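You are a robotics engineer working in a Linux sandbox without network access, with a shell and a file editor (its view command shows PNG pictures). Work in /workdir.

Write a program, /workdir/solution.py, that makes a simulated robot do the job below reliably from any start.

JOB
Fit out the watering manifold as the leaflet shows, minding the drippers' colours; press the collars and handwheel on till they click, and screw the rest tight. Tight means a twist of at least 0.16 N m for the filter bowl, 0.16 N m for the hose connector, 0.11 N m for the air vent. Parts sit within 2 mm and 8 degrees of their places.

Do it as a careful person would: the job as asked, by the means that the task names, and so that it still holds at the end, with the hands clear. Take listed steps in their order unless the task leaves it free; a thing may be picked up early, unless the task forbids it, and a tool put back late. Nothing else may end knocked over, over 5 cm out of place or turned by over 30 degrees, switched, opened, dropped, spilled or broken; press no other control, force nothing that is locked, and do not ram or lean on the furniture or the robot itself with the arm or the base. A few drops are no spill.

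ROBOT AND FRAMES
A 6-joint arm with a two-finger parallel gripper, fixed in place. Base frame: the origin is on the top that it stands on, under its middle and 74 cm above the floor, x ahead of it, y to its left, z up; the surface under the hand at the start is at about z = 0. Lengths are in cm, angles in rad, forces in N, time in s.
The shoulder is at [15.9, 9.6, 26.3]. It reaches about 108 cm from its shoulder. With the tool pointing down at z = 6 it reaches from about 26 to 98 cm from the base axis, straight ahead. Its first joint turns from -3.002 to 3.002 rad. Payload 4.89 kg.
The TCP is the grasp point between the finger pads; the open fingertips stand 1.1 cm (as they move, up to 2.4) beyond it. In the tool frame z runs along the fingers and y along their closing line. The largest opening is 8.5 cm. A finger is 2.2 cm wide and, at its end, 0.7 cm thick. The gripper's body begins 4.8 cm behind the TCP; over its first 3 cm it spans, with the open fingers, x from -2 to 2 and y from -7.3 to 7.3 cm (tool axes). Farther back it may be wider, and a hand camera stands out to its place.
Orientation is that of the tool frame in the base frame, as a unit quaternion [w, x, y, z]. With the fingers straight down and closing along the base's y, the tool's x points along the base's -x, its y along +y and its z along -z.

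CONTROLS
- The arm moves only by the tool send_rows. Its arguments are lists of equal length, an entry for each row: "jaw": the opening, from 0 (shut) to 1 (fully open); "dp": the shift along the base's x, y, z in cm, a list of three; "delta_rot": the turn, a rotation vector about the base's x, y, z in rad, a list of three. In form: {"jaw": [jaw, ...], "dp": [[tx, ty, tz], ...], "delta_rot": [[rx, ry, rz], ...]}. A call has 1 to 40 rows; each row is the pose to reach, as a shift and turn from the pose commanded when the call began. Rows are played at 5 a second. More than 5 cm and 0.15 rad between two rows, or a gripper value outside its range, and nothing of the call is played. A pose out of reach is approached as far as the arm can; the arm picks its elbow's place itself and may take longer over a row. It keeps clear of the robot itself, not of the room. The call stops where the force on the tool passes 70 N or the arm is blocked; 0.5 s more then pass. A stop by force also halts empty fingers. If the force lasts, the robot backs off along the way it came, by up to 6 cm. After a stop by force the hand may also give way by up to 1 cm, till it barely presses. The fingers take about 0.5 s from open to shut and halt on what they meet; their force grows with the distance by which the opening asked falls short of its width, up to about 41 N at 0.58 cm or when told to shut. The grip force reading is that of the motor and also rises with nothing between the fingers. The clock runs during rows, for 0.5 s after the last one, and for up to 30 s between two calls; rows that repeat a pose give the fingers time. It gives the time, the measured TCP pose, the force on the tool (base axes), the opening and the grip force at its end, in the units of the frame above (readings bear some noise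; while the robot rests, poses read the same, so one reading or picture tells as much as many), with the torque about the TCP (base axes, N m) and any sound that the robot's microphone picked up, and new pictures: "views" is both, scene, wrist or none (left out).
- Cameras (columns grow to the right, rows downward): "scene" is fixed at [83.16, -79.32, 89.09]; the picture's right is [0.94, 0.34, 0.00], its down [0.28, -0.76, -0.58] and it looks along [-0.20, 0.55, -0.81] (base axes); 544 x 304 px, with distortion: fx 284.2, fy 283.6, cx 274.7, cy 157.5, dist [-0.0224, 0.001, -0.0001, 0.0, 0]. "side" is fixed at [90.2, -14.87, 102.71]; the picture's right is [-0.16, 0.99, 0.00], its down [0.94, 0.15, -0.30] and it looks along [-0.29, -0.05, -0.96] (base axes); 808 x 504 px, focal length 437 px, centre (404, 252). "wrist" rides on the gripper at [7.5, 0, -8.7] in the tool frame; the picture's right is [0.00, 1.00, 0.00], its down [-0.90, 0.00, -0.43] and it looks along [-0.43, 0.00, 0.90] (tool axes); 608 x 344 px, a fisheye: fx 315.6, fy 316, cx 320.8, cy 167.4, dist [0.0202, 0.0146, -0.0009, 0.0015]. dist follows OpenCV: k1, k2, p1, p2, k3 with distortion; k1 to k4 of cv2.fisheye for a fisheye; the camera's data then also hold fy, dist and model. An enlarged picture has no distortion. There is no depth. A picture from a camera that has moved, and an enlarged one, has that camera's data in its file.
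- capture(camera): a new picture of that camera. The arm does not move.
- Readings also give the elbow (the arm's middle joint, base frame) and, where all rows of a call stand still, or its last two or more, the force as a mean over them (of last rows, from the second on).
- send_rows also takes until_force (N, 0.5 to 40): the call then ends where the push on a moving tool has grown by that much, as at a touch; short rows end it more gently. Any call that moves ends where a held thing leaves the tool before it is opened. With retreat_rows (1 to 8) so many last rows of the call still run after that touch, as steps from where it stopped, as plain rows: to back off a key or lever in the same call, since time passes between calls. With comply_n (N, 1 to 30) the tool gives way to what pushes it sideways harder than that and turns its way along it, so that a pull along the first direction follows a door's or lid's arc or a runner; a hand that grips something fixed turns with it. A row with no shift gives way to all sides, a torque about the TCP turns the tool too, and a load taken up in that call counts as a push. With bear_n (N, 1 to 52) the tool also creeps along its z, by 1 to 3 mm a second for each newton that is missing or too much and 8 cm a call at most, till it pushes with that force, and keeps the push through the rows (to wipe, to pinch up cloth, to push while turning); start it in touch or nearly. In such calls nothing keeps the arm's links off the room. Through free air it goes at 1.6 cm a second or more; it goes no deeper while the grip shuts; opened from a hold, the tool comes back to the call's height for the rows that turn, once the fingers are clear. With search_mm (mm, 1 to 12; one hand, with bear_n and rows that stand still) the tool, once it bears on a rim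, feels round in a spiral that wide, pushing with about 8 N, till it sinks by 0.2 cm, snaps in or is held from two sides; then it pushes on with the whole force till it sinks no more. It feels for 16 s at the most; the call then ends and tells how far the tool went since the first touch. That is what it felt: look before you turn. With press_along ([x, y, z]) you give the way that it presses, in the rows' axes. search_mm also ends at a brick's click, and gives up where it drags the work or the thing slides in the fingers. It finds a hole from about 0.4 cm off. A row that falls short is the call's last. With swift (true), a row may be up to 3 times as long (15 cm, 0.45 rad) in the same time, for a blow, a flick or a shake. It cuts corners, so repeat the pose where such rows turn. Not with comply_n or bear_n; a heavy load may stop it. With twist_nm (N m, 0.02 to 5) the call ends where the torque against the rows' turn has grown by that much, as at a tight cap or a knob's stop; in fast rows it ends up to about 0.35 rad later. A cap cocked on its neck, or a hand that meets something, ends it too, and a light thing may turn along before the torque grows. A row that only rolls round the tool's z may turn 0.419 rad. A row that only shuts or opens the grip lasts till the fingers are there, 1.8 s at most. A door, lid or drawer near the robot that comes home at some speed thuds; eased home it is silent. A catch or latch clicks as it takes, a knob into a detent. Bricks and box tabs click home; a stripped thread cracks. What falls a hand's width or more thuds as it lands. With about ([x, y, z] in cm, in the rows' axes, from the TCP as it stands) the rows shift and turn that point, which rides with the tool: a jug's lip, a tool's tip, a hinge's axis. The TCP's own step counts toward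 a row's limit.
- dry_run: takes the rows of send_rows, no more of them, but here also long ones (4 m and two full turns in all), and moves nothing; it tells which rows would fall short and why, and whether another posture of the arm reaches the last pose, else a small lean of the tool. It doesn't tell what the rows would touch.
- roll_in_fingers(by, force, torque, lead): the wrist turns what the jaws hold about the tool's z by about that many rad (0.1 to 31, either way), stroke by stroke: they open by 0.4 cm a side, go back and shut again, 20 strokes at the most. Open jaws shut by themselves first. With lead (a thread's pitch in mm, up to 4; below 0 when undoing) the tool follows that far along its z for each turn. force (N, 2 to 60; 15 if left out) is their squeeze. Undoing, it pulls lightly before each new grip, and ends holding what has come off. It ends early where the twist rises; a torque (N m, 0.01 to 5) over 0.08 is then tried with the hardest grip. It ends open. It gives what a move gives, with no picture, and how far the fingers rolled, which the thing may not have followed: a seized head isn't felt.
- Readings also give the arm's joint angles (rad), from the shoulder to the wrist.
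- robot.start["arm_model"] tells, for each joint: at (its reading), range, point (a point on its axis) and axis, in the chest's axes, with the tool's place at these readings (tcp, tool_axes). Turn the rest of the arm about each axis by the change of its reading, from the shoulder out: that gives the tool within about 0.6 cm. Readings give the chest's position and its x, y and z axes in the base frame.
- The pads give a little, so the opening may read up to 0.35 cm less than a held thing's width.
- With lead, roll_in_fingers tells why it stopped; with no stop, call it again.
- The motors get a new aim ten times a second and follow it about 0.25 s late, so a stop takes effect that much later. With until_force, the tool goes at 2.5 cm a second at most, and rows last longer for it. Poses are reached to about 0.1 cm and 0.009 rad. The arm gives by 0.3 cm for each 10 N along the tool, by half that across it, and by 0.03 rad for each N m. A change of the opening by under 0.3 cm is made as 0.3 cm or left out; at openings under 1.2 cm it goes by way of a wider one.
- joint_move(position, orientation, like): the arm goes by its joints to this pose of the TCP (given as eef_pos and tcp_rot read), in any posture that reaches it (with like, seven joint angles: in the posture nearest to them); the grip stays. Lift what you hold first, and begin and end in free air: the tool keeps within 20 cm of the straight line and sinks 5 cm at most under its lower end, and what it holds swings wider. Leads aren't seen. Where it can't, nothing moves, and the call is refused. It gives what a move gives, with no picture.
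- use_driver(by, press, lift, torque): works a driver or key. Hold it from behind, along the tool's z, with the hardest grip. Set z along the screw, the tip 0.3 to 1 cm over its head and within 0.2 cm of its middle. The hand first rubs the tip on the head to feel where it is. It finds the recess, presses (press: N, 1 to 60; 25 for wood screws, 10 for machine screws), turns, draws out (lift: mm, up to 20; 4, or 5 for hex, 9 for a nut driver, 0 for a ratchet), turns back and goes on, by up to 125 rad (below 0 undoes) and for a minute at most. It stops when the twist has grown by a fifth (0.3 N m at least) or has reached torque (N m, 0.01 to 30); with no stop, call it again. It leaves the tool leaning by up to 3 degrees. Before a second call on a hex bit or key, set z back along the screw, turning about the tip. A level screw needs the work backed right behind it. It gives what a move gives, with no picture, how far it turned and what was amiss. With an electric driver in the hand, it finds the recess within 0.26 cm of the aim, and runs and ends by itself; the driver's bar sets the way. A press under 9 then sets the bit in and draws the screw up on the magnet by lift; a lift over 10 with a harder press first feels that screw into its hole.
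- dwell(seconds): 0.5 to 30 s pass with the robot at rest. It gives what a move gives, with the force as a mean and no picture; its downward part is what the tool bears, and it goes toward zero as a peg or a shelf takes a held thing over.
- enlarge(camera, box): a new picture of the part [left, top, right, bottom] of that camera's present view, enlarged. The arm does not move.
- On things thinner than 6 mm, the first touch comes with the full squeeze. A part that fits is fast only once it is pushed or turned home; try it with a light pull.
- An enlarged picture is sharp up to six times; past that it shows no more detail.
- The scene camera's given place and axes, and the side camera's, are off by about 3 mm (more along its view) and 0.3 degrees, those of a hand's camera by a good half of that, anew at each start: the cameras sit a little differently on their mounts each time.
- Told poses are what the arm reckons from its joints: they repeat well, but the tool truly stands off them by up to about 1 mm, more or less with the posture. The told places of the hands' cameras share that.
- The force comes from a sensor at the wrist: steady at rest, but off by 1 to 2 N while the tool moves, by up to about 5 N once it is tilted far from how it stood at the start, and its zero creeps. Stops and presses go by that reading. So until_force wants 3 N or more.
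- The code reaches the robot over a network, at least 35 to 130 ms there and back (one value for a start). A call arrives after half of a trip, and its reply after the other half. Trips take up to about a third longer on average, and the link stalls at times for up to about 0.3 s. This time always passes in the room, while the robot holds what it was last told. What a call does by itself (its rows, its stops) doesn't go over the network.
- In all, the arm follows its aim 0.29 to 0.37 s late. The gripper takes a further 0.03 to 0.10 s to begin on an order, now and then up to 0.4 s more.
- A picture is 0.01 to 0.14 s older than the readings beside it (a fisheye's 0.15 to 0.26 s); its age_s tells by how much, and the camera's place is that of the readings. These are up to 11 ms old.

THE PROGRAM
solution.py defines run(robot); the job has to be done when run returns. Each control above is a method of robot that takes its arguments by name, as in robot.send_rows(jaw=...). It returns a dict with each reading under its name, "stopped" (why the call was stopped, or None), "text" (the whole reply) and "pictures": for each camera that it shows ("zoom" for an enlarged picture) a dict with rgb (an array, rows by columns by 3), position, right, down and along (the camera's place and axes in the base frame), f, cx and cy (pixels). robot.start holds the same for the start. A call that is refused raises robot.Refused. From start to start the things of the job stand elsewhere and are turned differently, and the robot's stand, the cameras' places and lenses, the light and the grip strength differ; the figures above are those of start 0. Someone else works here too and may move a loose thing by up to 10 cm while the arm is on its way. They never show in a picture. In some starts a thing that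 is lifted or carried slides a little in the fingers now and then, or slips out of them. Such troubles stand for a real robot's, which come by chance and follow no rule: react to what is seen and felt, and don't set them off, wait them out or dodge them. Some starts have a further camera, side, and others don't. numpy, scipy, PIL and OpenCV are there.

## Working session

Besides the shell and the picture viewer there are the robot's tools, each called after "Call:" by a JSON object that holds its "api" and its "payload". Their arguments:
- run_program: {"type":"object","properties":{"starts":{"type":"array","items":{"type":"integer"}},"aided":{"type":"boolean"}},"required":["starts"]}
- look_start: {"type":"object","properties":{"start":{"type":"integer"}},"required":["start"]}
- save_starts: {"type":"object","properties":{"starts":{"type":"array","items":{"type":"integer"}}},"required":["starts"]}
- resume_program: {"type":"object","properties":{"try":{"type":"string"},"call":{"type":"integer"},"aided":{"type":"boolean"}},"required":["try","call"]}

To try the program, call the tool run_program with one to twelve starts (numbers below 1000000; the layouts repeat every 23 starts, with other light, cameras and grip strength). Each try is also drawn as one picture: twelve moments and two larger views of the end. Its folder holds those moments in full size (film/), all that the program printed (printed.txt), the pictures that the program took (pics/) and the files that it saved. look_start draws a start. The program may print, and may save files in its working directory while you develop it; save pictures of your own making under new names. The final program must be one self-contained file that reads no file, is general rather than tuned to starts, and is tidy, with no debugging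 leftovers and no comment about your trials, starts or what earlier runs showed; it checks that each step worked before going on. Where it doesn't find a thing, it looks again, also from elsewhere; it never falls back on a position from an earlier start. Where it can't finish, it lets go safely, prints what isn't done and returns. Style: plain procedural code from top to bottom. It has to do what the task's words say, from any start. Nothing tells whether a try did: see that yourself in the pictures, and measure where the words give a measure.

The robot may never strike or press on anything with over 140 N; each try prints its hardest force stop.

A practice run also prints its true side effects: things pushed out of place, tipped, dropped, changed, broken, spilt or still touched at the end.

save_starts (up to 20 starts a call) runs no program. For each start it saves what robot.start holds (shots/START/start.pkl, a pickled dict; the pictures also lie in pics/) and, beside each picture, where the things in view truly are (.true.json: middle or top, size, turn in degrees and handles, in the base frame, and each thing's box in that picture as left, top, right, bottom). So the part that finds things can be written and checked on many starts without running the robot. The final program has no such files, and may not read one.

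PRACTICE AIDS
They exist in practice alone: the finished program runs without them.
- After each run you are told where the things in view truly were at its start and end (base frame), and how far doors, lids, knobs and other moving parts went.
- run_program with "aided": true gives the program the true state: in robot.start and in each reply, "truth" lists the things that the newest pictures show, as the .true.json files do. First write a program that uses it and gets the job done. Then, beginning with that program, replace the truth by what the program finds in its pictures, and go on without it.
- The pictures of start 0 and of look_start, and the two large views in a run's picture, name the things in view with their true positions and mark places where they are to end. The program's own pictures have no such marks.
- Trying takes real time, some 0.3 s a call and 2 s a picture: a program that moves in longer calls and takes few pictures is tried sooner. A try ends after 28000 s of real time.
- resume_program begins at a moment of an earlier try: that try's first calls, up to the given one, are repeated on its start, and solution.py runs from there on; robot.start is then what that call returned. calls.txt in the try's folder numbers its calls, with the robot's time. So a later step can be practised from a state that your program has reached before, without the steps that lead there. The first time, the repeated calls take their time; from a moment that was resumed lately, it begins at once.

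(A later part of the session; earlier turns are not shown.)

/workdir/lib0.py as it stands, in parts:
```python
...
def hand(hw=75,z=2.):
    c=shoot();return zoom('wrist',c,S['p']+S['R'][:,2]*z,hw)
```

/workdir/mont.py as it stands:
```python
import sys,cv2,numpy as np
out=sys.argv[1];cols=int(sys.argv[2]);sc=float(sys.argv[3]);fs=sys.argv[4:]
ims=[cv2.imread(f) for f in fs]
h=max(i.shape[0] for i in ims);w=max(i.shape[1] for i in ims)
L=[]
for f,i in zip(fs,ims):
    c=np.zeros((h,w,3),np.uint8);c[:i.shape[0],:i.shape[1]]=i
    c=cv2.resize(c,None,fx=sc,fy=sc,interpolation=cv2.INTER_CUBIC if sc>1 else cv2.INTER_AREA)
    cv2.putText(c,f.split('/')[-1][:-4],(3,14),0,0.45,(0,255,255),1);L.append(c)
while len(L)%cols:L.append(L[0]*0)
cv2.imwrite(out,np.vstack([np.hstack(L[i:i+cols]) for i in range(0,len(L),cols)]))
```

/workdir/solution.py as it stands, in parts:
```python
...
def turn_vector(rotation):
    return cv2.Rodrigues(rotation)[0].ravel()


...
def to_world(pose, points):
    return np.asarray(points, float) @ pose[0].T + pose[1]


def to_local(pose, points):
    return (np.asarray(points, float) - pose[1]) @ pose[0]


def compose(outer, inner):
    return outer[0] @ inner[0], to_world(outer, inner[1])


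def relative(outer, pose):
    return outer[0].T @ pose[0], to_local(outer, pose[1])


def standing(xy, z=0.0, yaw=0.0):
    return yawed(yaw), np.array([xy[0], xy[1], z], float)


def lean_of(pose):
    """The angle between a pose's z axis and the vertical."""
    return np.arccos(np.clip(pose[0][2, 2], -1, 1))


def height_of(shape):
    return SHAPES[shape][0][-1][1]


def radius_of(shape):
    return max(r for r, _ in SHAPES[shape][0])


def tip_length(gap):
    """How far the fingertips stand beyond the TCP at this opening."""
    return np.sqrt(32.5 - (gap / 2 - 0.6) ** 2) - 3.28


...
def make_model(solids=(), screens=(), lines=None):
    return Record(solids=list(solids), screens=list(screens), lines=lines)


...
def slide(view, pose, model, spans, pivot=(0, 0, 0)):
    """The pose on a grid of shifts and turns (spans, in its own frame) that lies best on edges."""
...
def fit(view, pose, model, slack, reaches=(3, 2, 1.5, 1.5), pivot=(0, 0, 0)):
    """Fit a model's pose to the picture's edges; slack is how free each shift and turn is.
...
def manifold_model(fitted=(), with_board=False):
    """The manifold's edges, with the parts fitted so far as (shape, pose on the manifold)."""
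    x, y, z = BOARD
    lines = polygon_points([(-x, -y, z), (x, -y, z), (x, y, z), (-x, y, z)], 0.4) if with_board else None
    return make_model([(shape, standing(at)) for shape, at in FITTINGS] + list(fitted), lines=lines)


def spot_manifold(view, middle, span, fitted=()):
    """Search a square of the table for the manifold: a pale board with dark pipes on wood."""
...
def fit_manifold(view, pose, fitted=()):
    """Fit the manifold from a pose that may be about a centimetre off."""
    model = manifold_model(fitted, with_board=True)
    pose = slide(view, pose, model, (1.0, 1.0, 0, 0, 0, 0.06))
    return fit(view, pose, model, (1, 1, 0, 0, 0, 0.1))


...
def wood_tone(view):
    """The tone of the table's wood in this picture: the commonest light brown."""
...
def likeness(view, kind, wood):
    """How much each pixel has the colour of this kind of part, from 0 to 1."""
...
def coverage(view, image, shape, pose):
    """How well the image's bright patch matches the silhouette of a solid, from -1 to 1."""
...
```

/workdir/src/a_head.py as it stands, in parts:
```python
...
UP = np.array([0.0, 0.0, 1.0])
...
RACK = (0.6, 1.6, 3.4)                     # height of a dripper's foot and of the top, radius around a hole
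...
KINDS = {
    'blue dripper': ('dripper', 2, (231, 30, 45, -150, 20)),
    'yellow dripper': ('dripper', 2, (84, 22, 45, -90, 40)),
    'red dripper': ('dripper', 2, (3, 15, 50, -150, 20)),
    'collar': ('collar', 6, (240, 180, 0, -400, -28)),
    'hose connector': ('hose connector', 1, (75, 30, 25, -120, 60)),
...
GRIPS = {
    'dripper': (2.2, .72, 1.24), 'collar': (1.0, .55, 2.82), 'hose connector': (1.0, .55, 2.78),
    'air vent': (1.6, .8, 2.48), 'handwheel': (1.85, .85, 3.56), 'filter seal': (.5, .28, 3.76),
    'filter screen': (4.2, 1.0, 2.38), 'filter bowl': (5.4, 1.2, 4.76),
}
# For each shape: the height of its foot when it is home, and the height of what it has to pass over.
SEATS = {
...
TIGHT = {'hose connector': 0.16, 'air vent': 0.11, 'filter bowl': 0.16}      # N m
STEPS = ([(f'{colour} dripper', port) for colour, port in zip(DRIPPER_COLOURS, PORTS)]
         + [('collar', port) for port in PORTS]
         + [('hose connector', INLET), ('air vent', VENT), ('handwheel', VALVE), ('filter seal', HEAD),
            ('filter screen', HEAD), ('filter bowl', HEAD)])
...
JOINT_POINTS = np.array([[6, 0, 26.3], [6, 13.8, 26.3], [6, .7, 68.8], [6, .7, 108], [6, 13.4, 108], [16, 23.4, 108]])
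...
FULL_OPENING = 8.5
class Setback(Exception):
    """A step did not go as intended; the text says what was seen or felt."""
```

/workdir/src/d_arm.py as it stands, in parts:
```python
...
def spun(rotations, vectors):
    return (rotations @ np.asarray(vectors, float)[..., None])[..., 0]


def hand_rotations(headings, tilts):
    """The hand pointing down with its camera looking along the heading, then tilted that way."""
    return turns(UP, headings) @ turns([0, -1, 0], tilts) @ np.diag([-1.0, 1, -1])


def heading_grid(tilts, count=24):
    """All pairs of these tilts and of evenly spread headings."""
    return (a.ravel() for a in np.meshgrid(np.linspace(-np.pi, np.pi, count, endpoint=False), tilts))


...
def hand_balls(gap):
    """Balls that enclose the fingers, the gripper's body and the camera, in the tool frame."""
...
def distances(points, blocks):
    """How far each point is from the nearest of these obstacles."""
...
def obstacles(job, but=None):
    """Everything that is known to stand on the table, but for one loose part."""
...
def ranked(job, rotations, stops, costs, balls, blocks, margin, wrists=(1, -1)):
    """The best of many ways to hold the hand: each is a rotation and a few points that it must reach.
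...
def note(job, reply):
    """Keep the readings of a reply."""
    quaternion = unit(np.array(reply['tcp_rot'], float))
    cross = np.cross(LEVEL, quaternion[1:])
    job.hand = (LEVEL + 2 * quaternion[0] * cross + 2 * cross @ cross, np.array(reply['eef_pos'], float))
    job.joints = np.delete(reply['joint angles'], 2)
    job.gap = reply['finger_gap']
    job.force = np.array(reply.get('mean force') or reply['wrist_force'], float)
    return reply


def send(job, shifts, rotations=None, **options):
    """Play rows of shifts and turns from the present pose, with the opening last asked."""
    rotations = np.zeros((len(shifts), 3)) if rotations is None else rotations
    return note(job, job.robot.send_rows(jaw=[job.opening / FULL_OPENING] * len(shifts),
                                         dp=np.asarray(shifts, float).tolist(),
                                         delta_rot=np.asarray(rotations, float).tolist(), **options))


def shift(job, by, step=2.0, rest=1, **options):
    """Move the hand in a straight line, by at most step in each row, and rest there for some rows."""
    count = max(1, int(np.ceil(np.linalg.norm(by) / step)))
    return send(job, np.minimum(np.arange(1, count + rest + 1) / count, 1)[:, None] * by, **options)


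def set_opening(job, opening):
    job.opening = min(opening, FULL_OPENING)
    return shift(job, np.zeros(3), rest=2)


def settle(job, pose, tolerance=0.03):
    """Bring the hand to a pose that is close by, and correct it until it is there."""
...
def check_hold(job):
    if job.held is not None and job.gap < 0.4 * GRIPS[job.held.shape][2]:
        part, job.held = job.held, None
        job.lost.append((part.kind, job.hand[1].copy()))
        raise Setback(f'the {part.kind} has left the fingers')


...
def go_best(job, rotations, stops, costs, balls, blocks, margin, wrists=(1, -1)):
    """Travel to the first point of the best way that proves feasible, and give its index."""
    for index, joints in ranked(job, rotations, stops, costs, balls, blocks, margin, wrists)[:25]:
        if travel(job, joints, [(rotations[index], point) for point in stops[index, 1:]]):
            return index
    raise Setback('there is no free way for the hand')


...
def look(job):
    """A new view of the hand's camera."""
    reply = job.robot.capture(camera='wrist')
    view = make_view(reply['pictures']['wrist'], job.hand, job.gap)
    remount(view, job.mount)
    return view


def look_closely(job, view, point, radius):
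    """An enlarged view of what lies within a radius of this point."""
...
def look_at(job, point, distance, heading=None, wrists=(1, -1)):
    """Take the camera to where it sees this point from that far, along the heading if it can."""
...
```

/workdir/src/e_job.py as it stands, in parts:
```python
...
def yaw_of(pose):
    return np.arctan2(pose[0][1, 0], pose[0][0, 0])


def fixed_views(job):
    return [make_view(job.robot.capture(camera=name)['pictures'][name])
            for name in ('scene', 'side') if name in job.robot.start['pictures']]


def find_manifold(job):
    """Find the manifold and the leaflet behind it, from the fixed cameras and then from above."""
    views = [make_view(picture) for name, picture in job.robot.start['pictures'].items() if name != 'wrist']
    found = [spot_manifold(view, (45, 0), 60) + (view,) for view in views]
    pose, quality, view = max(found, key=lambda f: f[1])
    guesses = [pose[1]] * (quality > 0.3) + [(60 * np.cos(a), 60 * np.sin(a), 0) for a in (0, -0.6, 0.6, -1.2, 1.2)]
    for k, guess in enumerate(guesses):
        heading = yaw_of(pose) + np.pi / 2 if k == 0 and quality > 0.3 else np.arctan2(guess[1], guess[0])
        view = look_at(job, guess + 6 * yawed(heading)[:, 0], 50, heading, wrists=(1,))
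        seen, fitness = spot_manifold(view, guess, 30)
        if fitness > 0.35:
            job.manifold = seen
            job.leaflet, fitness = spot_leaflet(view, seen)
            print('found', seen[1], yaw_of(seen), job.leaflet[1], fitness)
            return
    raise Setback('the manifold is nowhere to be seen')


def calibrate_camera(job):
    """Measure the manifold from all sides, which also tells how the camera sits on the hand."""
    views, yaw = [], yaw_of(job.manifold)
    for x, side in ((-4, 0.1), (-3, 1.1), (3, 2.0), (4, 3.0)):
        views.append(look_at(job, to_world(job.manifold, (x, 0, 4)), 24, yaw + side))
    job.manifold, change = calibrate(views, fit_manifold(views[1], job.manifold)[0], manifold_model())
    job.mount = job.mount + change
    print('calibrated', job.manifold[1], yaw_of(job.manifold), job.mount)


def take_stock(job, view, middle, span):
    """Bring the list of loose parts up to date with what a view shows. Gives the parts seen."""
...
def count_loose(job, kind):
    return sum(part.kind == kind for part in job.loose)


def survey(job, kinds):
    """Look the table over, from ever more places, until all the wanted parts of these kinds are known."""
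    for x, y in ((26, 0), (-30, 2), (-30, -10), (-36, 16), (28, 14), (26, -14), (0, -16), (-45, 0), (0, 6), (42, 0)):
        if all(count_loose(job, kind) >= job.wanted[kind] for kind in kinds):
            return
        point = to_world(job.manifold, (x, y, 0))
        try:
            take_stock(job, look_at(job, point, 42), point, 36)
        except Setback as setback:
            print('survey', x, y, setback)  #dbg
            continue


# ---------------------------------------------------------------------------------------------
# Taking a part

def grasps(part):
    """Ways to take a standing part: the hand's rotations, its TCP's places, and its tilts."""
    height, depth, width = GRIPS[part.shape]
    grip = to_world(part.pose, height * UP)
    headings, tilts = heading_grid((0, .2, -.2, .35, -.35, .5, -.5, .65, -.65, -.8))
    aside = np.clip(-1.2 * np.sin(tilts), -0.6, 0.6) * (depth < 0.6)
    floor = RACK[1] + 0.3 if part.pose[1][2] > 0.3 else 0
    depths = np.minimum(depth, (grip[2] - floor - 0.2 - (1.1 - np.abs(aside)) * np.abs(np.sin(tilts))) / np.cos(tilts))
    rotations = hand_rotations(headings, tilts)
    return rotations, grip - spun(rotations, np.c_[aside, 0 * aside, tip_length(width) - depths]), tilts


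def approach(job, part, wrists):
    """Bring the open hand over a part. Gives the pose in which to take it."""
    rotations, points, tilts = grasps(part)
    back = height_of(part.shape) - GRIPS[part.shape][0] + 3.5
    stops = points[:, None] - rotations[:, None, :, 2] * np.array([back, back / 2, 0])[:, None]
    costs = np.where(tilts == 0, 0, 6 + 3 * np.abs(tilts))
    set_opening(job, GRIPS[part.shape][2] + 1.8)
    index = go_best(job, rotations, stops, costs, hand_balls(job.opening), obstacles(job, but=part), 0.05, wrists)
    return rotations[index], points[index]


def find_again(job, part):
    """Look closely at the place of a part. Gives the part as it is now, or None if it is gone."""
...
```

```bash
cd /workdir && cat mk.sh && python3 - <<'E'
import re
p='src/a_head.py'; s=open(p).read()
a=s.index("# For each shape: the height of its foot when"); b=s.index("TIGHT = ")
s=s[:a]+'''SEAL_SQUEEZED = 2.7                        # the opening that holds the soft seal
# For each shape, heights of its foot: at home, where it comes to rest before it is made fast, on
# the last rim that it could catch on, and when it just passes over its seat.
SEATS = {
    'dripper': (3.6, 3.6, 4.6, 4.6), 'collar': (3.7, 3.95, 4.6, 7.8), 'hose connector': (3.75, 4.4, 5.0, 5.0),
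    'air vent': (3.8, 4.4, 4.9, 4.9), 'handwheel': (4.05, 4.4, 5.3, 5.3), 'filter seal': (4.8, 5.05, 5.4, 6.8),
    'filter screen': (5.4, 5.4, 6.8, 6.8), 'filter bowl': (3.6, 4.25, 4.8, 10.4),
}
SNAPPING = ('collar', 'handwheel')
'''+s[b:]
open(p,'w').write(s)
p='src/d_arm.py'; s=open(p).read()
s=s.replace('''    job.gap = reply['finger_gap']
''','''    job.gap, job.squeeze = reply['finger_gap'], reply['gripper_force']
    job.heard += str(reply.get('heard') or '')
    if reply.get('heard'): print('      heard', reply['heard'], reply['time_s'])  #dbg
    if reply.get('stopped') and 'by as much as' not in reply['stopped'] and 'twist at' not in reply['stopped']: print('      stopped', reply['stopped'], reply['time_s'], job.hand[1])  #dbg
''')
s=s.replace('''    if job.held is not None and job.gap < 0.4 * GRIPS[job.held.shape][2]:
        part, job.held = job.held, None
        job.lost.append((part.kind, job.hand[1].copy()))''','''    if job.held is not None and (job.gap < 0.4 * GRIPS[job.held.shape][2] or job.squeeze < 1.5):
        part, job.held = job.held, None
        job.lost.append(job.hand[1] * [1, 1, 0])''')
open(p,'w').write(s)
p='src/e_job.py'; s=open(p).read()
a=s.index("def fixed_views"); b=s.index("def find_manifold")
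s=s[:a]+s[b:]
s=s.replace("            print('found', seen[1], yaw_of(seen), job.leaflet[1], fitness)\n","            print('found', seen[1], yaw_of(seen), job.leaflet[1], fitness)  #dbg\n")
s=s.replace("    print('calibrated', job.manifold[1], yaw_of(job.manifold), job.mount)\n","    print('calibrated', job.manifold[1], yaw_of(job.manifold), job.mount)  #dbg\n")
a=s.index("def survey(")
s=s[:a]+'''def survey(job, kinds):
    """Look the table over, from ever more places, until all the wanted parts of these kinds are known."""
    around = [(26, 0), (-30, 2), (-30, -10), (-36, 16), (28, 14), (26, -14), (0, -16), (-45, 0), (0, 6), (42, 0)]
    places, job.lost = job.lost + [to_world(job.manifold, xy + (0,)) for xy in around], []
    for point in places:
        if all(count_loose(job, kind) >= job.wanted[kind] for kind in kinds):
            return
        try:
            take_stock(job, look_at(job, point, 42), point, 36)
        except Setback as setback:
            print('survey', point, setback)  #dbg
            continue


# ---------------------------------------------------------------------------------------------
# Taking a part

def grasps(part):
    """Ways to take a standing part: the hand's rotations, its TCP's places, and its tilts."""
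    height, depth, width = GRIPS[part.shape]
    grip = to_world(part.pose, height * UP)
    headings, tilts = heading_grid((0, .2, -.2, .35, -.35, .5, -.5, .65, -.65, -.8))
    aside = np.clip(-1.2 * np.sin(tilts), -0.6, 0.6) * (depth < 0.6)
    floor = RACK[1] + 0.3 if part.pose[1][2] > 0.3 else 0
    depths = np.minimum(depth, (grip[2] - floor - 0.2 - (1.1 - np.abs(aside)) * np.abs(np.sin(tilts))) / np.cos(tilts))
    rotations = hand_rotations(headings, tilts)
    return rotations, grip - spun(rotations, np.c_[aside, 0 * aside, tip_length(width) - depths]), tilts


def approach(job, part, wrists):
    """Bring the open hand over a part, with the wrist in one of these postures if it can be.
    Gives the pose in which to take the part."""
    rotations, points, tilts = grasps(part)
    back = height_of(part.shape) - GRIPS[part.shape][0] + 3.5
    stops = points[:, None] - rotations[:, None, :, 2] * np.array([back, back / 2, 0])[:, None]
    costs = np.where(tilts == 0, 0, 6 + 3 * np.abs(tilts))
    set_opening(job, GRIPS[part.shape][2] + 1.8)
    index = go_best(job, rotations, stops, costs, hand_balls(job.opening), obstacles(job, but=part), 0.05, wrists)
    return rotations[index], points[index]


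def find_again(job, part):
    """Look closely at the place of a part. Gives the part as it is now, or None if it is gone."""
    view = look(job)
    part.distance = np.inf
    seen = [p for p in take_stock(job, view, part.pose[1], 14) if p is not part and p.kind == part.kind]
    seen = [p for p in seen if np.linalg.norm(p.pose[1] - part.pose[1]) < 2.2]
    job.loose = [p for p in job.loose if p is not part]
    if not seen:
        job.lost.append(part.pose[1])
    return seen[0] if seen else None


def grip(job, part, pose):
    """Go down round a part, close the fingers and lift it a little."""
    back = pose[0][:, 2] * (pose[0][:, 2] @ (pose[1] - job.hand[1]))
    settle(job, (pose[0], pose[1] - back), 0.06)
    reply = shift(job, pose[1] - job.hand[1], 0.5, until_force=6)
    if reply['stopped'] and np.linalg.norm(pose[1] - job.hand[1]) > 0.3:
        shift(job, -back)
        raise Setback(f'the fingers have met something beside the {part.kind}')
    settle(job, pose, 0.06)
    width = GRIPS[part.shape][2]
    set_opening(job, SEAL_SQUEEZED if part.shape == 'filter seal' else 0)
    print('  gripped', part.kind, part.pose[1], 'gap', job.gap, job.squeeze, job.force, 'tilt', round(np.pi - lean_of(job.hand), 2), job.joints[4])  #dbg
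    job.loose = [p for p in job.loose if p is not part]
    if not max(width - 0.5, 0) * (job.opening == 0) < job.gap < width + 0.15 or job.squeeze < 1.5:
        set_opening(job, width + 1.8)
        shift(job, -back)
        job.lost.append(part.pose[1])
        raise Setback(f'the fingers have not closed on the {part.kind}')
    centred = part.pose[1] - job.hand[0][:, 1] * to_local(job.hand, part.pose[1])[1]
    job.held = Record(kind=part.kind, shape=part.shape, pose=relative(job.hand, (part.pose[0], centred)))
    shift(job, 2.2 * UP, 0.8)
    check_hold(job)


def held_pose(job):
    return compose(job.hand, job.held.pose)


def foot_height(job):
    return held_pose(job)[1][2]


def let_go(job):
    """Open the fingers and draw the hand back."""
    shape, job.held = job.held.shape, None
    set_opening(job, GRIPS[shape][2] + 0.9)
    shift(job, -(height_of(shape) - GRIPS[shape][0] + 3.5) * job.hand[0][:, 2], 1.0)


def upright_ways(in_hand, feet, yaw=0.0):
    """Ways to hold a part upright with its foot at each of these points: the hand's rotations and places."""
    axis = in_hand[0][:, 2]
    rotations = hand_rotations(np.linspace(-np.pi, np.pi, 24, endpoint=False) + yaw, np.arctan2(-axis[0], -axis[2]))
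    return rotations, np.asarray(feet) - (rotations @ in_hand[1])[:, None]


def upright_grip(shape):
    height, depth, width = GRIPS[shape]
    return np.diag([-1.0, 1, -1]), UP * (tip_length(width) - depth + height)


def free_spots(job, shape):
    """Places where parts have stood, that are free now and easy to reach from above; the nearest first."""
    spots = np.c_[np.unique(np.round(job.spots), axis=0), np.zeros(len(np.unique(np.round(job.spots), axis=0)))]
    room = np.min([distances(spots + z * UP, obstacles(job)) for z in (0.5, 8)], axis=0) - radius_of(shape)
    reach = np.linalg.norm(spots - JOINT_POINTS[0] * [1, 1, 0], axis=1)
    costs = (np.maximum(5 - room, 0) * 3 + np.maximum(np.abs(reach - 52) - 20, 0)
             + 0.03 * np.linalg.norm(spots - job.hand[1], axis=1))
    return spots[room > 1.5][np.argsort(costs[room > 1.5])]


def set_down(job):
    """Stand the held part on a free place, from where it can be taken better."""
    held = job.held
    for place in free_spots(job, held.shape)[:8]:
        rotations, stops = upright_ways(held.pose, [place + 2.5 * UP, place])
        try:
            index = go_best(job, rotations, stops, np.zeros(len(stops)), hand_balls(GRIPS[held.shape][2] + 0.9),
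                            obstacles(job), 0.05)
            break
        except Setback:
            if job.held is None:
                raise
    else:
        raise Setback(f'there is no free place for the {held.kind}')
    settle(job, (rotations[index], stops[index, 0]), 0.1)
    shift(job, -3.5 * UP, 0.2, until_force=4)
    check_hold(job)
    pose = standing(held_pose(job)[1])
    print('  set down', held_pose(job)[1])  #dbg
    let_go(job)
    job.loose.append(Record(kind=held.kind, shape=held.shape, pose=pose, merit=2.0, distance=np.inf))


def seat_ways(job, shape, at, in_hand):
    """Ways to hold a part upright well above its seat, close above it, and on it."""
    home, _, _, over = SEATS[shape]
    feet = to_world(job.manifold, [at + (z,) for z in (max(over + 1.3, 10), over + 1.3, home)])
    return upright_ways(in_hand, feet, yaw_of(job.manifold))


def postures_for(job, shape, at):
    """The postures of the wrist in which a part can be fitted."""
    rotations, stops = seat_ways(job, shape, at, upright_grip(shape))
    balls, blocks = hand_balls(GRIPS[shape][2] + 0.9), obstacles(job)
    return [wrist for wrist in (1, -1) if ranked(job, rotations, stops, np.zeros(24), balls, blocks, 0, [wrist])]


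def fetch(job, kind, at):
    """Take a part of this kind so that it hangs upright under the hand."""
    for _ in range(8):
        if job.held is not None:
            if lean_of(job.held.pose) > np.pi - 0.1:
                return
            set_down(job)
        survey(job, [kind] * (count_loose(job, kind) == 0))
        parts = sorted((p for p in job.loose if p.kind == kind), key=lambda p: -p.merit)[:job.wanted[kind]]
        if not parts:
            raise Setback(f'no {kind} is to be seen')
        part = min(parts, key=lambda p: abs(np.linalg.norm(p.pose[1]) - 50))
        pose = approach(job, part, postures_for(job, part.shape, at))
        seen = find_again(job, part)
        if seen is None or np.linalg.norm(seen.pose[1] - part.pose[1]) > 0.8:
            print('  moved', part.pose[1], seen and seen.pose[1])  #dbg
            continue
        grip(job, seen, (pose[0], pose[1] + seen.pose[1] - part.pose[1]))
    raise Setback(f'the {kind} cannot be taken upright')


# ---------------------------------------------------------------------------------------------
# Fitting a part

def manifold_behind_hand(job):
    """The manifold's model, with what is in the hand hiding some of it."""
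    model = manifold_model(job.fitted, with_board=True)
    if job.held is not None:
        model.screens = [(job.held.shape, relative(job.manifold, held_pose(job)))]
    return model


def check_manifold(job, view, at):
    """Measure the manifold anew, and search for it if it is no longer there."""
    before = to_world(job.manifold, at + (0,))
    pose, quality = fit(view, job.manifold, manifold_behind_hand(job), (.3, .3, 0, 0, 0, .01), pivot=at + (0,))
    if quality < 0.3:
        print('  manifold quality', quality)  #dbg
        found = [(pose, quality + 0.05), fit_manifold(view, job.manifold, job.fitted),
                 spot_manifold(view, job.manifold[1], 14, job.fitted)]
        pose, quality = max(found, key=lambda f: f[1])
    if quality < 0.2:
        view = look_at(job, job.manifold[1], 42)
        pose, quality = spot_manifold(view, job.manifold[1], 24, job.fitted)
        job.manifold = pose if quality > 0.25 else job.manifold
        raise Setback('the manifold is not where it was')
    job.manifold = pose
    if np.linalg.norm(to_world(pose, at + (0,)) - before) > 0.8:
        raise Setback('the manifold has moved')
    return quality  #dbg


def measure_held(job, close):
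    """Measure how the part lies in the fingers, in case it has slid."""
    shape = job.held.shape
    if shape == 'filter seal':
        squeezed = job.gap / GRIPS[shape][2]
        close.focal, close.gap = close.focal * [squeezed, 1], GRIPS[shape][2]
    middle, model = GRIPS[shape][0] * UP, make_model([(shape, standing((0, 0)))])
    start = compose(job.hand, (np.diag([-1.0, 1, -1]), job.held.pose[1]))
    kept = slide(close, start, model, (.3, .15, 0, 0, 0, 0))
    kept = fit(close, kept, model, (.3, .1, 0, 0, 0, 0), (5, 3, 2, 2), middle)
    free = fit(close, kept[0], model, (.3, .1, .3, 0, .1, 0), (5, 3, 2, 2), middle)
    print('  held', job.held.pose[1], to_local(job.hand, kept[0][1]), round(kept[1], 2), to_local(job.hand, free[0][1]), turn_vector(start[0].T @ free[0][0])[1].round(3), round(free[1], 2))  #dbg
    job.dbg = [to_local(job.hand, kept[0][1]), to_local(job.hand, free[0][1])]  #dbg
    job.held.pose = relative(job.hand, kept[0])


def line_up(job, at):
    """Carry the held part to its seat and hold it upright just above that. Gives the seat's place."""
    shape = job.held.shape
    rotations, stops = seat_ways(job, shape, at, job.held.pose)
    index = go_best(job, rotations, stops, np.zeros(24), hand_balls(GRIPS[shape][2] + 0.9), obstacles(job), 0)
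    if stops[index, 0, 2] > stops[index, 1, 2] + 1:
        check_manifold(job, look(job), at)
        shift(job, stops[index, 1] - job.hand[1], 0.8, until_force=8)
        check_hold(job)
    view = look(job)
    quality = check_manifold(job, view, at)
    close = look_closely(job, view, to_world(held_pose(job), 0.2 * height_of(shape) * UP), 2.5 + radius_of(shape))
    fine, fineness = fit(close, job.manifold, manifold_behind_hand(job), (.1, .1, 0, 0, 0, 0), (5, 3, 2))
    print('  seat', to_world(job.manifold, at + (0,)), round(quality, 2), fine[1] - job.manifold[1], round(fineness, 2))  #dbg
    seat = to_world(job.manifold, at + (0,)) + 0.5 * (fine[1] - job.manifold[1]) * (fineness > 0.2)
    measure_held(job, close)
    rotation = rotations[index]
    settle(job, (rotation, seat + (SEATS[shape][3] + 0.4) * UP - rotation @ job.held.pose[1]), 0.04)
    return seat


def tell(job, tag, reply):  #dbg
    extra = {k: v for k, v in reply.items() if k in ('fingers rolled', 'strokes')}  #dbg
    print('   ', tag, reply['time_s'], held_pose(job)[1] if job.held else job.hand[1], 'F', job.force, 'gap', job.gap, 'STOP' * bool(reply['stopped']), extra or '')  #dbg


def push(job, force, step=0.1):
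    """Push the held part down with this force, and no further than the arm's give beyond its home."""
    way = foot_height(job) - SEATS[job.held.shape][0] + 0.03 * force + 0.15
    reply = shift(job, -max(way, 0.1) * UP, step, until_force=force)
    tell(job, f'push {force}', reply)  #dbg
    check_hold(job)


def lower(job, seat):
    """Lower the held part until it rests on its seat, and feel for the way in if it stops on a rim."""
    shape = job.held.shape
    home, rest, rim, over = SEATS[shape]
    if over > rim + 1:
        reply = shift(job, seat + (rim + 0.4) * UP - held_pose(job)[1], 0.3, until_force=9)
        tell(job, 'down', reply)  #dbg
        if not reply['stopped']:
            settle(job, (job.hand[0], job.hand[1] + seat + (rim + 0.35) * UP - held_pose(job)[1]), 0.06)
    push(job, 10, 0.15)
    if foot_height(job) > rest + 0.22:
        reply = send(job, np.zeros((10, 3)), bear_n=12, search_mm=4)
        tell(job, 'search', reply)  #dbg
        print('      ', reply['text'][reply['text'].index('chest axes'):].split('\\n')[1:])  #dbg
        check_hold(job)
    if foot_height(job) > rest + 0.22:
        shift(job, (over + 1 - foot_height(job)) * UP, 0.5)
        check_hold(job)
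        raise Setback(f'the {job.held.kind} does not go onto its seat')
    print('    off', [((to_world(job.hand, p) - seat) @ job.hand[0])[:2] for p in job.dbg], (job.force @ job.hand[0]))  #dbg


def screw(job, shape):
    """Turn the part between the fingers until it is tight."""
    rolled = 0.0
    while rolled < 34:
        reply = note(job, job.robot.roll_in_fingers(by=24 if rolled == 0 else 6, force=20, lead=2,
                                                    torque=1.7 * TIGHT[shape]))
        tell(job, 'roll', reply)  #dbg
        rolled += max(reply['fingers rolled'], 1)
        if 'twist' in (reply['stopped'] or ''):
            return
    raise Setback(f'the {shape} does not get tight')


def inspect(job, kind, at):
    """Look at a part that has been fitted, and measure whether it is home."""
    shape = KINDS[kind][0]
    home = SEATS[shape][0]
    view = look(job)
    job.fitted.append((shape, standing(at, home)))
    check_manifold(job, view, at)
    pose = compose(job.manifold, standing(at, home))
    close = look_closely(job, view, to_world(pose, height_of(shape) / 2 * UP), 2 + radius_of(shape))
    model = make_model([(shape, standing((0, 0)))], [(s, relative(pose, compose(job.manifold, p))) for s, p in job.fitted[:-1]])
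    found = slide(close, pose, model, (0, 0, 1.0, 0, 0, 0))
    found, quality = fit(close, found, model, (.02, .02, .3, 0, 0, 0), (5, 3, 2, 2))
    print('  inspect', found[1] - pose[1], round(quality, 2), round(coverage(view, likeness(view, kind, wood_tone(view)), shape, pose), 2))  #dbg


def fit_part(job, kind, at):
    shape = KINDS[kind][0]
    fetch(job, kind, at)
    seat = line_up(job, at)
    job.heard = ''
    lower(job, seat)
    if shape in TIGHT:
        screw(job, shape)
    else:
        for force in (16, 22, 28) if shape in SNAPPING else (20,):
            if 'snap' not in job.heard:
                push(job, force)
        if shape in SNAPPING and 'snap' not in job.heard: print('NO SNAP')  #dbg
    let_go(job)
    job.wanted[kind] -= 1
    inspect(job, kind, at)


def new_job(robot):
    job = Record(robot=robot, opening=FULL_OPENING, mount=np.zeros(6), manifold=None, leaflet=None, rack=[], loose=[],
                 fitted=[], lost=[], spots=[], held=None, heard='', wanted={kind: KINDS[kind][1] for kind in KINDS})
    note(job, robot.start)
    return job


def run(robot):
    robot = Counted(robot)  #dbg
    job = new_job(robot)
    if not restore(job):  #dbg
        find_manifold(job)
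        calibrate_camera(job)
        survey(job, KINDS)
    while len(job.fitted) < len(STEPS):
        kind, at = STEPS[len(job.fitted)]
        for attempt in range(4):
            checkpoint(job, kind)  #dbg
            try:
                fit_part(job, kind, at)
                break
            except Setback as setback:
                print('SETBACK', setback)
                if STEPS[len(job.fitted) % 18] != (kind, at): break  #dbg
        else:
            return
'''
open(p,'w').write(s)
E
cat > src/f_dbg.py <<'E'
import base64, pickle  #dbg
STATE = None  #dbg
class Counted:  #dbg
    def __init__(self, robot): self.__dict__.update(inner=robot, calls=0, start=robot.start, Refused=robot.Refused, clock=robot.start.get('time_s', 0))  #dbg
    def __getattr__(self, name):  #dbg
        def call(**k):  #dbg
            self.calls += 1  #dbg
            r = getattr(self.inner, name)(**k)  #dbg
            self.clock = r.get('time_s') or self.clock  #dbg
            return r  #dbg
        return call  #dbg
def checkpoint(job, tag):  #dbg
    print('==', len(job.fitted), tag, 'call', job.robot.calls, 't', job.robot.clock)  #dbg
    pickle.dump({**{k: v for k, v in vars(job).items() if k != 'robot'}, 'calls': job.robot.calls}, open(f'state_{job.robot.calls}.pkl', 'wb'))  #dbg
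def restore(job):  #dbg
    if STATE is None: return False  #dbg
    state = pickle.loads(base64.b64decode(STATE))  #dbg
    job.robot.calls = state.pop('calls')  #dbg
    vars(job).update(state)  #dbg
    return True  #dbg
E
cat > rs.sh <<'E'
#!/bin/bash
# rs.sh RUN CALL [extra]: build solution.py to resume from a saved state
cd /workdir; ./mk.sh $3
python3 - "$1" "$2" <<'P'
import sys,base64,glob
f=glob.glob(f'/workdir/runs/{sys.argv[1]}*/**/state_{sys.argv[2]}.pkl',recursive=True)[0]
s=open('/workdir/solution.py').read().replace('STATE = None',"STATE = '%s'"%base64.b64encode(open(f,'rb').read()).decode())
open('/workdir/solution.py','w').write(s); print(f)
P
E
chmod +x rs.sh; ./mk.sh; python3 -c "import solution"
```

```text
#!/bin/bash
cd /workdir; cat src/[a-y]_*.py "$@" > solution.py; python3 -c "import solution" && wc -l solution.py
1454 solution.py
```

Call:
{"api": "run_program", "payload": {"starts": [11]}}

```text
start 11: the program ran to its end; ended at 1784 s after 776 calls; force stops 0; side effects: none; picture: runs/022_start11/film.png
truly, at the start (base frame, cm): watering manifold middle [39.0, 8.8, 3.4], turned -41.0 degrees; blue dripper middle [19.7, 32.3, 2.7], turned -43.0 degrees; yellow dripper middle [16.6, 35.2, 2.7], turned -43.0 degrees; red dripper middle [13.6, 38.1, 2.7], turned -43.0 degrees; red dripper middle [16.6, 41.3, 2.7], turned -43.0 degrees; blue dripper middle [22.7, 35.6, 2.7], turned -43.0 degrees; yellow dripper middle [19.6, 38.4, 2.7], turned -43.0 degrees; filter seal middle [32.2, -15.3, 0.4], turned -59.0 degrees; filter screen middle [58.0, 8.7, 2.5], turned -9.0 degrees; locking collar middle [0.7, 17.7, 0.8], turned -19.0 degrees; locking collar middle [4.5, 26.5, 0.8], turned -69.0 degrees; locking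 collar middle [19.1, 16.8, 0.8], turned -34.0 degrees; locking collar middle [5.0, 39.1, 0.8], turned -23.0 degrees; locking collar middle [7.2, 32.6, 0.8], turned -55.0 degrees; locking collar middle [27.8, 23.2, 0.8], turned -79.0 degrees; filter bowl middle [66.8, 2.6, 3.9], turned -37.0 degrees
truly, at the end (base frame, cm): watering manifold middle [39.0, 8.8, 3.4], turned -41.0 degrees; blue dripper middle [41.5, 2.1, 5.7], turned -99.0 degrees; yellow dripper middle [44.6, -0.7, 5.7], turned -114.0 degrees; red dripper middle [38.3, 4.8, 5.7], turned -114.0 degrees; red dripper middle [35.2, 7.6, 5.7], turned -114.0 degrees; blue dripper middle [28.8, 13.1, 5.7], turned -84.0 degrees; yellow dripper middle [31.9, 10.4, 5.7], turned -99.0 degrees; filter seal middle [32.2, -15.3, 0.4], turned -59.0 degrees; filter screen middle [58.0, 8.7, 2.5], turned -9.0 degrees; locking collar middle [0.7, 17.7, 0.8], turned -19.0 degrees; locking collar middle [32.0, 10.4, 4.6], turned -140.0 degrees; locking collar middle [19.1, 16.8, 0.8], turned -34.0 degrees; locking collar middle [28.8, 13.1, 4.6], turned -94.0 degrees; locking collar middle [38.3, 4.8, 4.6], turned -141.0 degrees; locking collar middle [35.2, 7.6, 4.6], turned -120.0 degrees; filter bowl middle [66.8, 2.6, 3.9], turned -37.0 degrees
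] gap 2.72 41.8 [-1.13  0.11  0.6 ] tilt 0.01 1.567
  seat [35.154  7.613  0.   ] 0.53 [-0.036  0.004 -0.   ] 0.36
  held [0.007 0.    2.86 ] [-0.078  0.018  2.86 ] 0.6 [-0.1    0.017  2.884] -0.005 0.62
    down 420.6 [35.181  7.609  4.99 ] F [-1.5  0.   0.3] gap 2.72  
      heard snap 424.4
    push 10 424.4 [35.098  7.612  3.78 ] F [-1.9  0.  -2.1] gap 2.72 STOP 
    off [array([-0.025,  0.034]), array([-0.047,  0.033])] [-1.433  1.245  2.101]
  inspect [-0.033  0.022 -0.002] 0.74 0.4
== 9 collar call 288 t 428.2
  gripped collar [ 7.193 32.618 -0.   ] gap 2.81 41.7 [-0.84  0.58  0.61] tilt 0.01 1.574
  seat [38.305  4.88   0.   ] 0.52 [-0.04   0.025 -0.   ] 0.34
  held [-0.009 -0.     2.81 ] [-0.079  0.026  2.81 ] 0.65 [-0.111  0.026  2.839] -0.01 0.67
    down 454.9 [38.307  4.925  4.969] F [-1.4 -0.1  0.6] gap 2.81  
      heard snap 457.6
    push 10 457.6 [38.267  4.898  3.83 ] F [-1.   0.3 -2. ] gap 2.81 STOP 
    off [array([0.009, 0.008]), array([-0.023,  0.008])] [-0.821  0.663  1.994]
  inspect [0.    0.029 0.012] 0.74 0.35
== 10 collar call 312 t 461.0
  moved [19.319 16.903 -0.   ] None
  moved [ 0.788 17.765 -0.   ] None
  moved [19.296 16.861 -0.   ] None
  moved [ 0.836 17.734 -0.   ] None
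  moved [19.3   16.854 -0.   ] None
  moved [ 0.788 17.771 -0.   ] None
  moved [19.317 16.908 -0.   ] None
  moved [ 0.783 17.764 -0.   ] None
SETBACK the collar cannot be taken upright
== 10 collar call 416 t 743.0
  moved [19.318 16.862 -0.   ] None
  moved [ 0.792 17.781 -0.   ] None
  moved [19.311 16.877 -0.   ] None
  moved [ 0.748 17.734 -0.   ] None
  moved [19.333 16.878 -0.   ] None
  moved [ 0.778 17.801 -0.   ] None
  moved [19.308 16.856 -0.   ] None
  moved [ 0.815 17.749 -0.   ] None
SETBACK the collar cannot be taken upright
== 10 collar call 536 t 1089.3
  moved [19.32  16.919 -0.   ] None
  moved [ 0.744 17.781 -0.   ] None
  moved [19.307 16.892 -0.   ] None
  moved [ 0.843 17.767 -0.   ] None
  moved [19.314 16.849 -0.   ] None
  moved [ 0.811 17.755 -0.   ] None
  moved [19.305 16.839 -0.   ] None
  moved [ 0.772 17.713 -0.   ] None
SETBACK the collar cannot be taken upright
== 10 collar call 656 t 1436.8
  moved [19.303 16.848 -0.   ] None
  moved [ 0.773 17.717 -0.   ] None
  moved [19.295 16.879 -0.   ] None
  moved [ 0.806 17.767 -0.   ] None
  moved [19.31  16.853 -0.   ] None
  moved [ 0.831 17.728 -0.   ] None
  moved [19.31  16.851 -0.   ] None
  moved [ 0.792 17.723 -0.   ] None
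SETBACK the collar cannot be taken upright
```

```bash
cd /workdir && head -105 runs/022_start11/printed.txt | cut -c1-170; ls runs/022_start11 | head -30; ls runs/022_start11/pics | grep png | sed -n 68,80p
```

```text
found [39.024  8.74  -0.   ] -0.7100359136174378 [38.635 27.485  0.   ] 0.7962373953895283
calibrated [39.03   8.802 -0.   ] -0.7108819509847386 [ 0.125 -0.028 -0.336 -0.    -0.    -0.   ]
== 0 blue dripper call 21 t 23.9
  gripped blue dripper [22.755 35.566  0.6  ] gap 1.24 41.8 [-0.84  0.06  0.31] tilt 0.01 -1.567
  seat [28.803 13.142 -0.   ] 0.5 [0.028 0.01  0.   ] 0.24
  held [-0.023 -0.     3.91 ] [-0.05  0.02  3.91] 0.44 [-0.111  0.021  3.975] -0.003 0.6
    push 10 66.3 [28.878 13.125  3.62 ] F [-0.7 -0.4  0.8] gap 1.24 STOP 
    off [array([-0.056,  0.012]), array([-0.116,  0.013])] [ 0.461 -0.662 -0.8  ]
    push 20 68.6 [28.846 13.108  3.61 ] F [-1.  -0.5  1. ] gap 1.24 STOP 
  inspect [0.004 0.018 0.05 ] 0.62 0.97
== 1 yellow dripper call 52 t 72.2
  gripped yellow dripper [19.677 38.452  0.6  ] gap 1.24 41.7 [-0.72  0.31  0.54] tilt 0.0 -1.573
  seat [31.986 10.364 -0.   ] 0.52 [ 0.01   0.038 -0.   ] 0.32
  held [0.025 0.    3.93 ] [0.013 0.008 3.93 ] 0.55 [-0.014  0.008  3.967] 0.0 0.58
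    push 10 98.1 [32.033 10.363  3.6  ] F [0.  0.4 1.6] gap 1.24 STOP 
    off [array([-0.034,  0.023]), array([-0.062,  0.023])] [ 0.266  0.309 -1.598]
    push 20 100.5 [32.033 10.363  3.6  ] F [0.1 0.7 1.8] gap 1.24 STOP 
  inspect [0.003 0.023 0.049] 0.53 1.0
== 2 red dripper call 76 t 104.1
  gripped red dripper [16.635 41.327  0.6  ] gap 1.24 42.0 [-0.71  0.09  1.45] tilt 0.0 -1.571
  seat [35.155  7.619 -0.   ] 0.49 [ 0.001 -0.006  0.   ] 0.23
  held [0.069 0.    3.94 ] [0.109 0.028 3.94 ] 0.5 [0.075 0.029 3.969] -0.003 0.55
    push 10 135.4 [35.186  7.587  3.63 ] F [-1.   0.4  1. ] gap 1.24 STOP 
    off [array([-0.046,  0.007]), array([-0.08 ,  0.008])] [ 1.017 -0.349 -1.002]
    push 20 137.7 [35.196  7.587  3.62 ] F [-0.9  0.4  1.1] gap 1.24 STOP 
  inspect [-0.016 -0.001  0.071] 0.54 0.97
== 3 red dripper call 104 t 141.3
  gripped red dripper [13.623 38.054  0.6  ] gap 1.24 41.7 [-0.54  0.03  1.16] tilt 0.0 -1.569
  seat [38.374  4.858  0.   ] 0.52 [-0.007 -0.02   0.   ] 0.28
  held [-0.019 -0.     3.94 ] [-0.025  0.046  3.94 ] 0.54 [-0.053  0.046  3.962] -0.004 0.6
    push 10 169.3 [38.357  4.835  3.62 ] F [-0.2 -0.1  1.1] gap 1.24 STOP 
    off [array([-0.002, -0.003]), array([-0.03 , -0.003])] [ 0.03  -0.217 -1.101]
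    push 20 171.6 [38.346  4.832  3.62 ] F [ 0.1 -0.1  1.4] gap 1.24 STOP 
  inspect [-0.028 -0.005  0.053] 0.52 0.97
== 4 blue dripper call 128 t 175.2
  gripped blue dripper [19.749 32.37   0.6  ] gap 1.24 41.4 [-0.8   0.07  0.9 ] tilt 0.01 -1.566
  seat [41.533  2.11   0.   ] 0.49 [-0.002 -0.018  0.   ] 0.28
  held [-0.025 -0.     3.9  ] [0.013 0.026 3.9  ] 0.47 [-0.039  0.026  3.968] -0.001 0.61
    push 10 204.3 [41.54   2.076  3.6  ] F [-0.5  0.2  1.4] gap 1.24 STOP 
    off [array([-0.026, -0.024]), array([-0.079, -0.024])] [ 0.446 -0.307 -1.399]
    push 20 206.8 [41.537  2.076  3.6  ] F [-0.4  0.1  1.7] gap 1.24 STOP 
  inspect [-0.003 -0.001  0.048] 0.6 0.94
== 5 yellow dripper call 154 t 210.4
  gripped yellow dripper [16.683 35.238  0.6  ] gap 1.24 41.9 [-0.24 -0.2   0.54] tilt 0.01 -1.573
  seat [44.713 -0.622  0.   ] 0.5 [-0.011 -0.009 -0.   ] 0.23
  held [ 0.038 -0.     3.88 ] [0.033 0.071 3.88 ] 0.55 [0.041 0.071 3.894] 0.006 0.58
    push 10 239.9 [44.764 -0.657  3.581] F [ 0.4 -0.8  0.6] gap 1.24 STOP 
    off [array([-0.074,  0.047]), array([-0.065,  0.047])] [-0.889 -0.114 -0.597]
    push 20 242.7 [44.764 -0.657  3.581] F [ 0.1 -0.5  0.6] gap 1.24 STOP 
  inspect [-0.016  0.005  0.045] 0.52 1.0
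== 6 collar call 179 t 246.3
  gripped collar [ 5.033 39.111 -0.   ] gap 2.81 41.5 [-0.88  0.64  1.05] tilt 0.0 -1.571
  seat [28.844 13.096 -0.   ] 0.46 [0.019 0.004 0.   ] 0.36
  held [-0.01  0.    2.82] [-0.013  0.052  2.82 ] 0.48 [-0.081  0.051  2.917] -0.006 0.7
    down 272.4 [28.84  13.137  5.01 ] F [-0.7 -0.6  0.2] gap 2.81  
      heard snap 280.8
    push 10 280.8 [28.873 13.113  3.82 ] F [-0.4  1.2 -1.5] gap 2.81 STOP 
    off [array([0.008, 0.036]), array([-0.06 ,  0.035])] [1.08  0.646 1.506]
  inspect [0.043 0.004 0.045] 0.63 0.49
== 7 collar call 207 t 284.2
  moved [27.87  23.284 -0.   ] None
  moved [ 7.292 32.654 -0.   ] None
  gripped collar [ 4.554 26.504 -0.   ] gap 2.75 41.7 [-1.01  0.    1.05] tilt 0.01 -1.574
  seat [31.998 10.364 -0.   ] 0.46 [0.015 0.002 0.   ] 0.36
  held [ 0.017 -0.     2.85 ] [0.023 0.057 2.85 ] 0.56 [-0.046  0.059  2.928] -0.012 0.74
    down 310.8 [32.038 10.359  5.01 ] F [-0.9 -0.4  0.8] gap 2.75  
    push 10 319.0 [32.052 10.346  3.92 ] F [-0.4 -0.1  1.4] gap 2.75 STOP 
    off [array([-0.091,  0.032]), array([-0.159,  0.034])] [ 0.223 -0.33  -1.404]
    push 16 321.2 [32.052 10.346  3.91 ] F [-0.1 -0.2  3.1] gap 2.75 STOP 
      heard snap 324.0
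    push 22 324.0 [32.077 10.349  3.8  ] F [0.5 0.8 1.2] gap 2.75 STOP 
  inspect [ 0.068 -0.013  0.038] 0.66 0.48
== 8 collar call 241 t 327.4
  moved [19.267 16.8   -0.   ] None
  moved [ 0.678 17.742 -0.   ] None
  gripped collar [27.768 23.244 -0.   ] gap 2.72 41.8 [-1.13  0.11  0.6 ] tilt 0.01 1.567
  seat [35.154  7.613  0.   ] 0.53 [-0.036  0.004 -0.   ] 0.36
  held [0.007 0.    2.86 ] [-0.078  0.018  2.86 ] 0.6 [-0.1    0.017  2.884] -0.005 0.62
    down 420.6 [35.181  7.609  4.99 ] F [-1.5  0.   0.3] gap 2.72  
      heard snap 424.4
    push 10 424.4 [35.098  7.612  3.78 ] F [-1.9  0.  -2.1] gap 2.72 STOP 
    off [array([-0.025,  0.034]), array([-0.047,  0.033])] [-1.433  1.245  2.101]
  inspect [-0.033  0.022 -0.002] 0.74 0.4
== 9 collar call 288 t 428.2
  gripped collar [ 7.193 32.618 -0.   ] gap 2.81 41.7 [-0.84  0.58  0.61] tilt 0.01 1.574
  seat [38.305  4.88   0.   ] 0.52 [-0.04   0.025 -0.   ] 0.34
  held [-0.009 -0.     2.81 ] [-0.079  0.026  2.81 ] 0.65 [-0.111  0.026  2.839] -0.01 0.67
    down 454.9 [38.307  4.925  4.969] F [-1.4 -0.1  0.6] gap 2.81  
      heard snap 457.6
    push 10 457.6 [38.267  4.898  3.83 ] F [-1.   0.3 -2. ] gap 2.81 STOP 
    off [array([0.009, 0.008]), array([-0.023,  0.008])] [-0.821  0.663  1.994]
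  inspect [0.    0.029 0.012] 0.74 0.35
== 10 collar call 312 t 461.0
  moved [19.319 16.903 -0.   ] None
  moved [ 0.788 17.765 -0.   ] None
  moved [19.296 16.861 -0.   ] None
  moved [ 0.836 17.734 -0.   ] None
  moved [19.3   16.854 -0.   ] None
  moved [ 0.788 17.771 -0.   ] None
  moved [19.317 16.908 -0.   ] None
  moved [ 0.783 17.764 -0.   ] None
SETBACK the collar cannot be taken upright
== 10 collar call 416 t 743.0
  moved [19.318 16.862 -0.   ] None
  moved [ 0.792 17.781 -0.   ] None
calls.txt
film
film.png
pics
printed.txt
solution.py
state_104.pkl
state_128.pkl
state_154.pkl
state_179.pkl
state_207.pkl
state_21.pkl
state_241.pkl
state_288.pkl
state_312.pkl
state_416.pkl
state_52.pkl
state_536.pkl
state_656.pkl
state_76.pkl
329_zoom.png
333_wrist.png
342_wrist.png
343_zoom.png
353_wrist.png
354_zoom.png
365_wrist.png
369_wrist.png
380_wrist.png
383_wrist.png
386_wrist.png
398_wrist.png
402_wrist.png
```

```bash
cd /workdir && P=runs/022_start11/pics; ls $P | grep png | sed -n 52,68p | tr '\n' ' '; python3 mont.py pics/m.png 2 1 $P/365_wrist.png $P/369_wrist.png $P/380_wrist.png $P/383_wrist.png
```

```text
245_wrist.png 250_wrist.png 254_wrist.png 260_wrist.png 261_zoom.png 277_wrist.png 278_zoom.png 282_wrist.png 286_wrist.png 297_wrist.png 300_wrist.png 303_wrist.png 308_wrist.png 319_wrist.png 320_zoom.png 328_wrist.png 329_zoom.png 
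```

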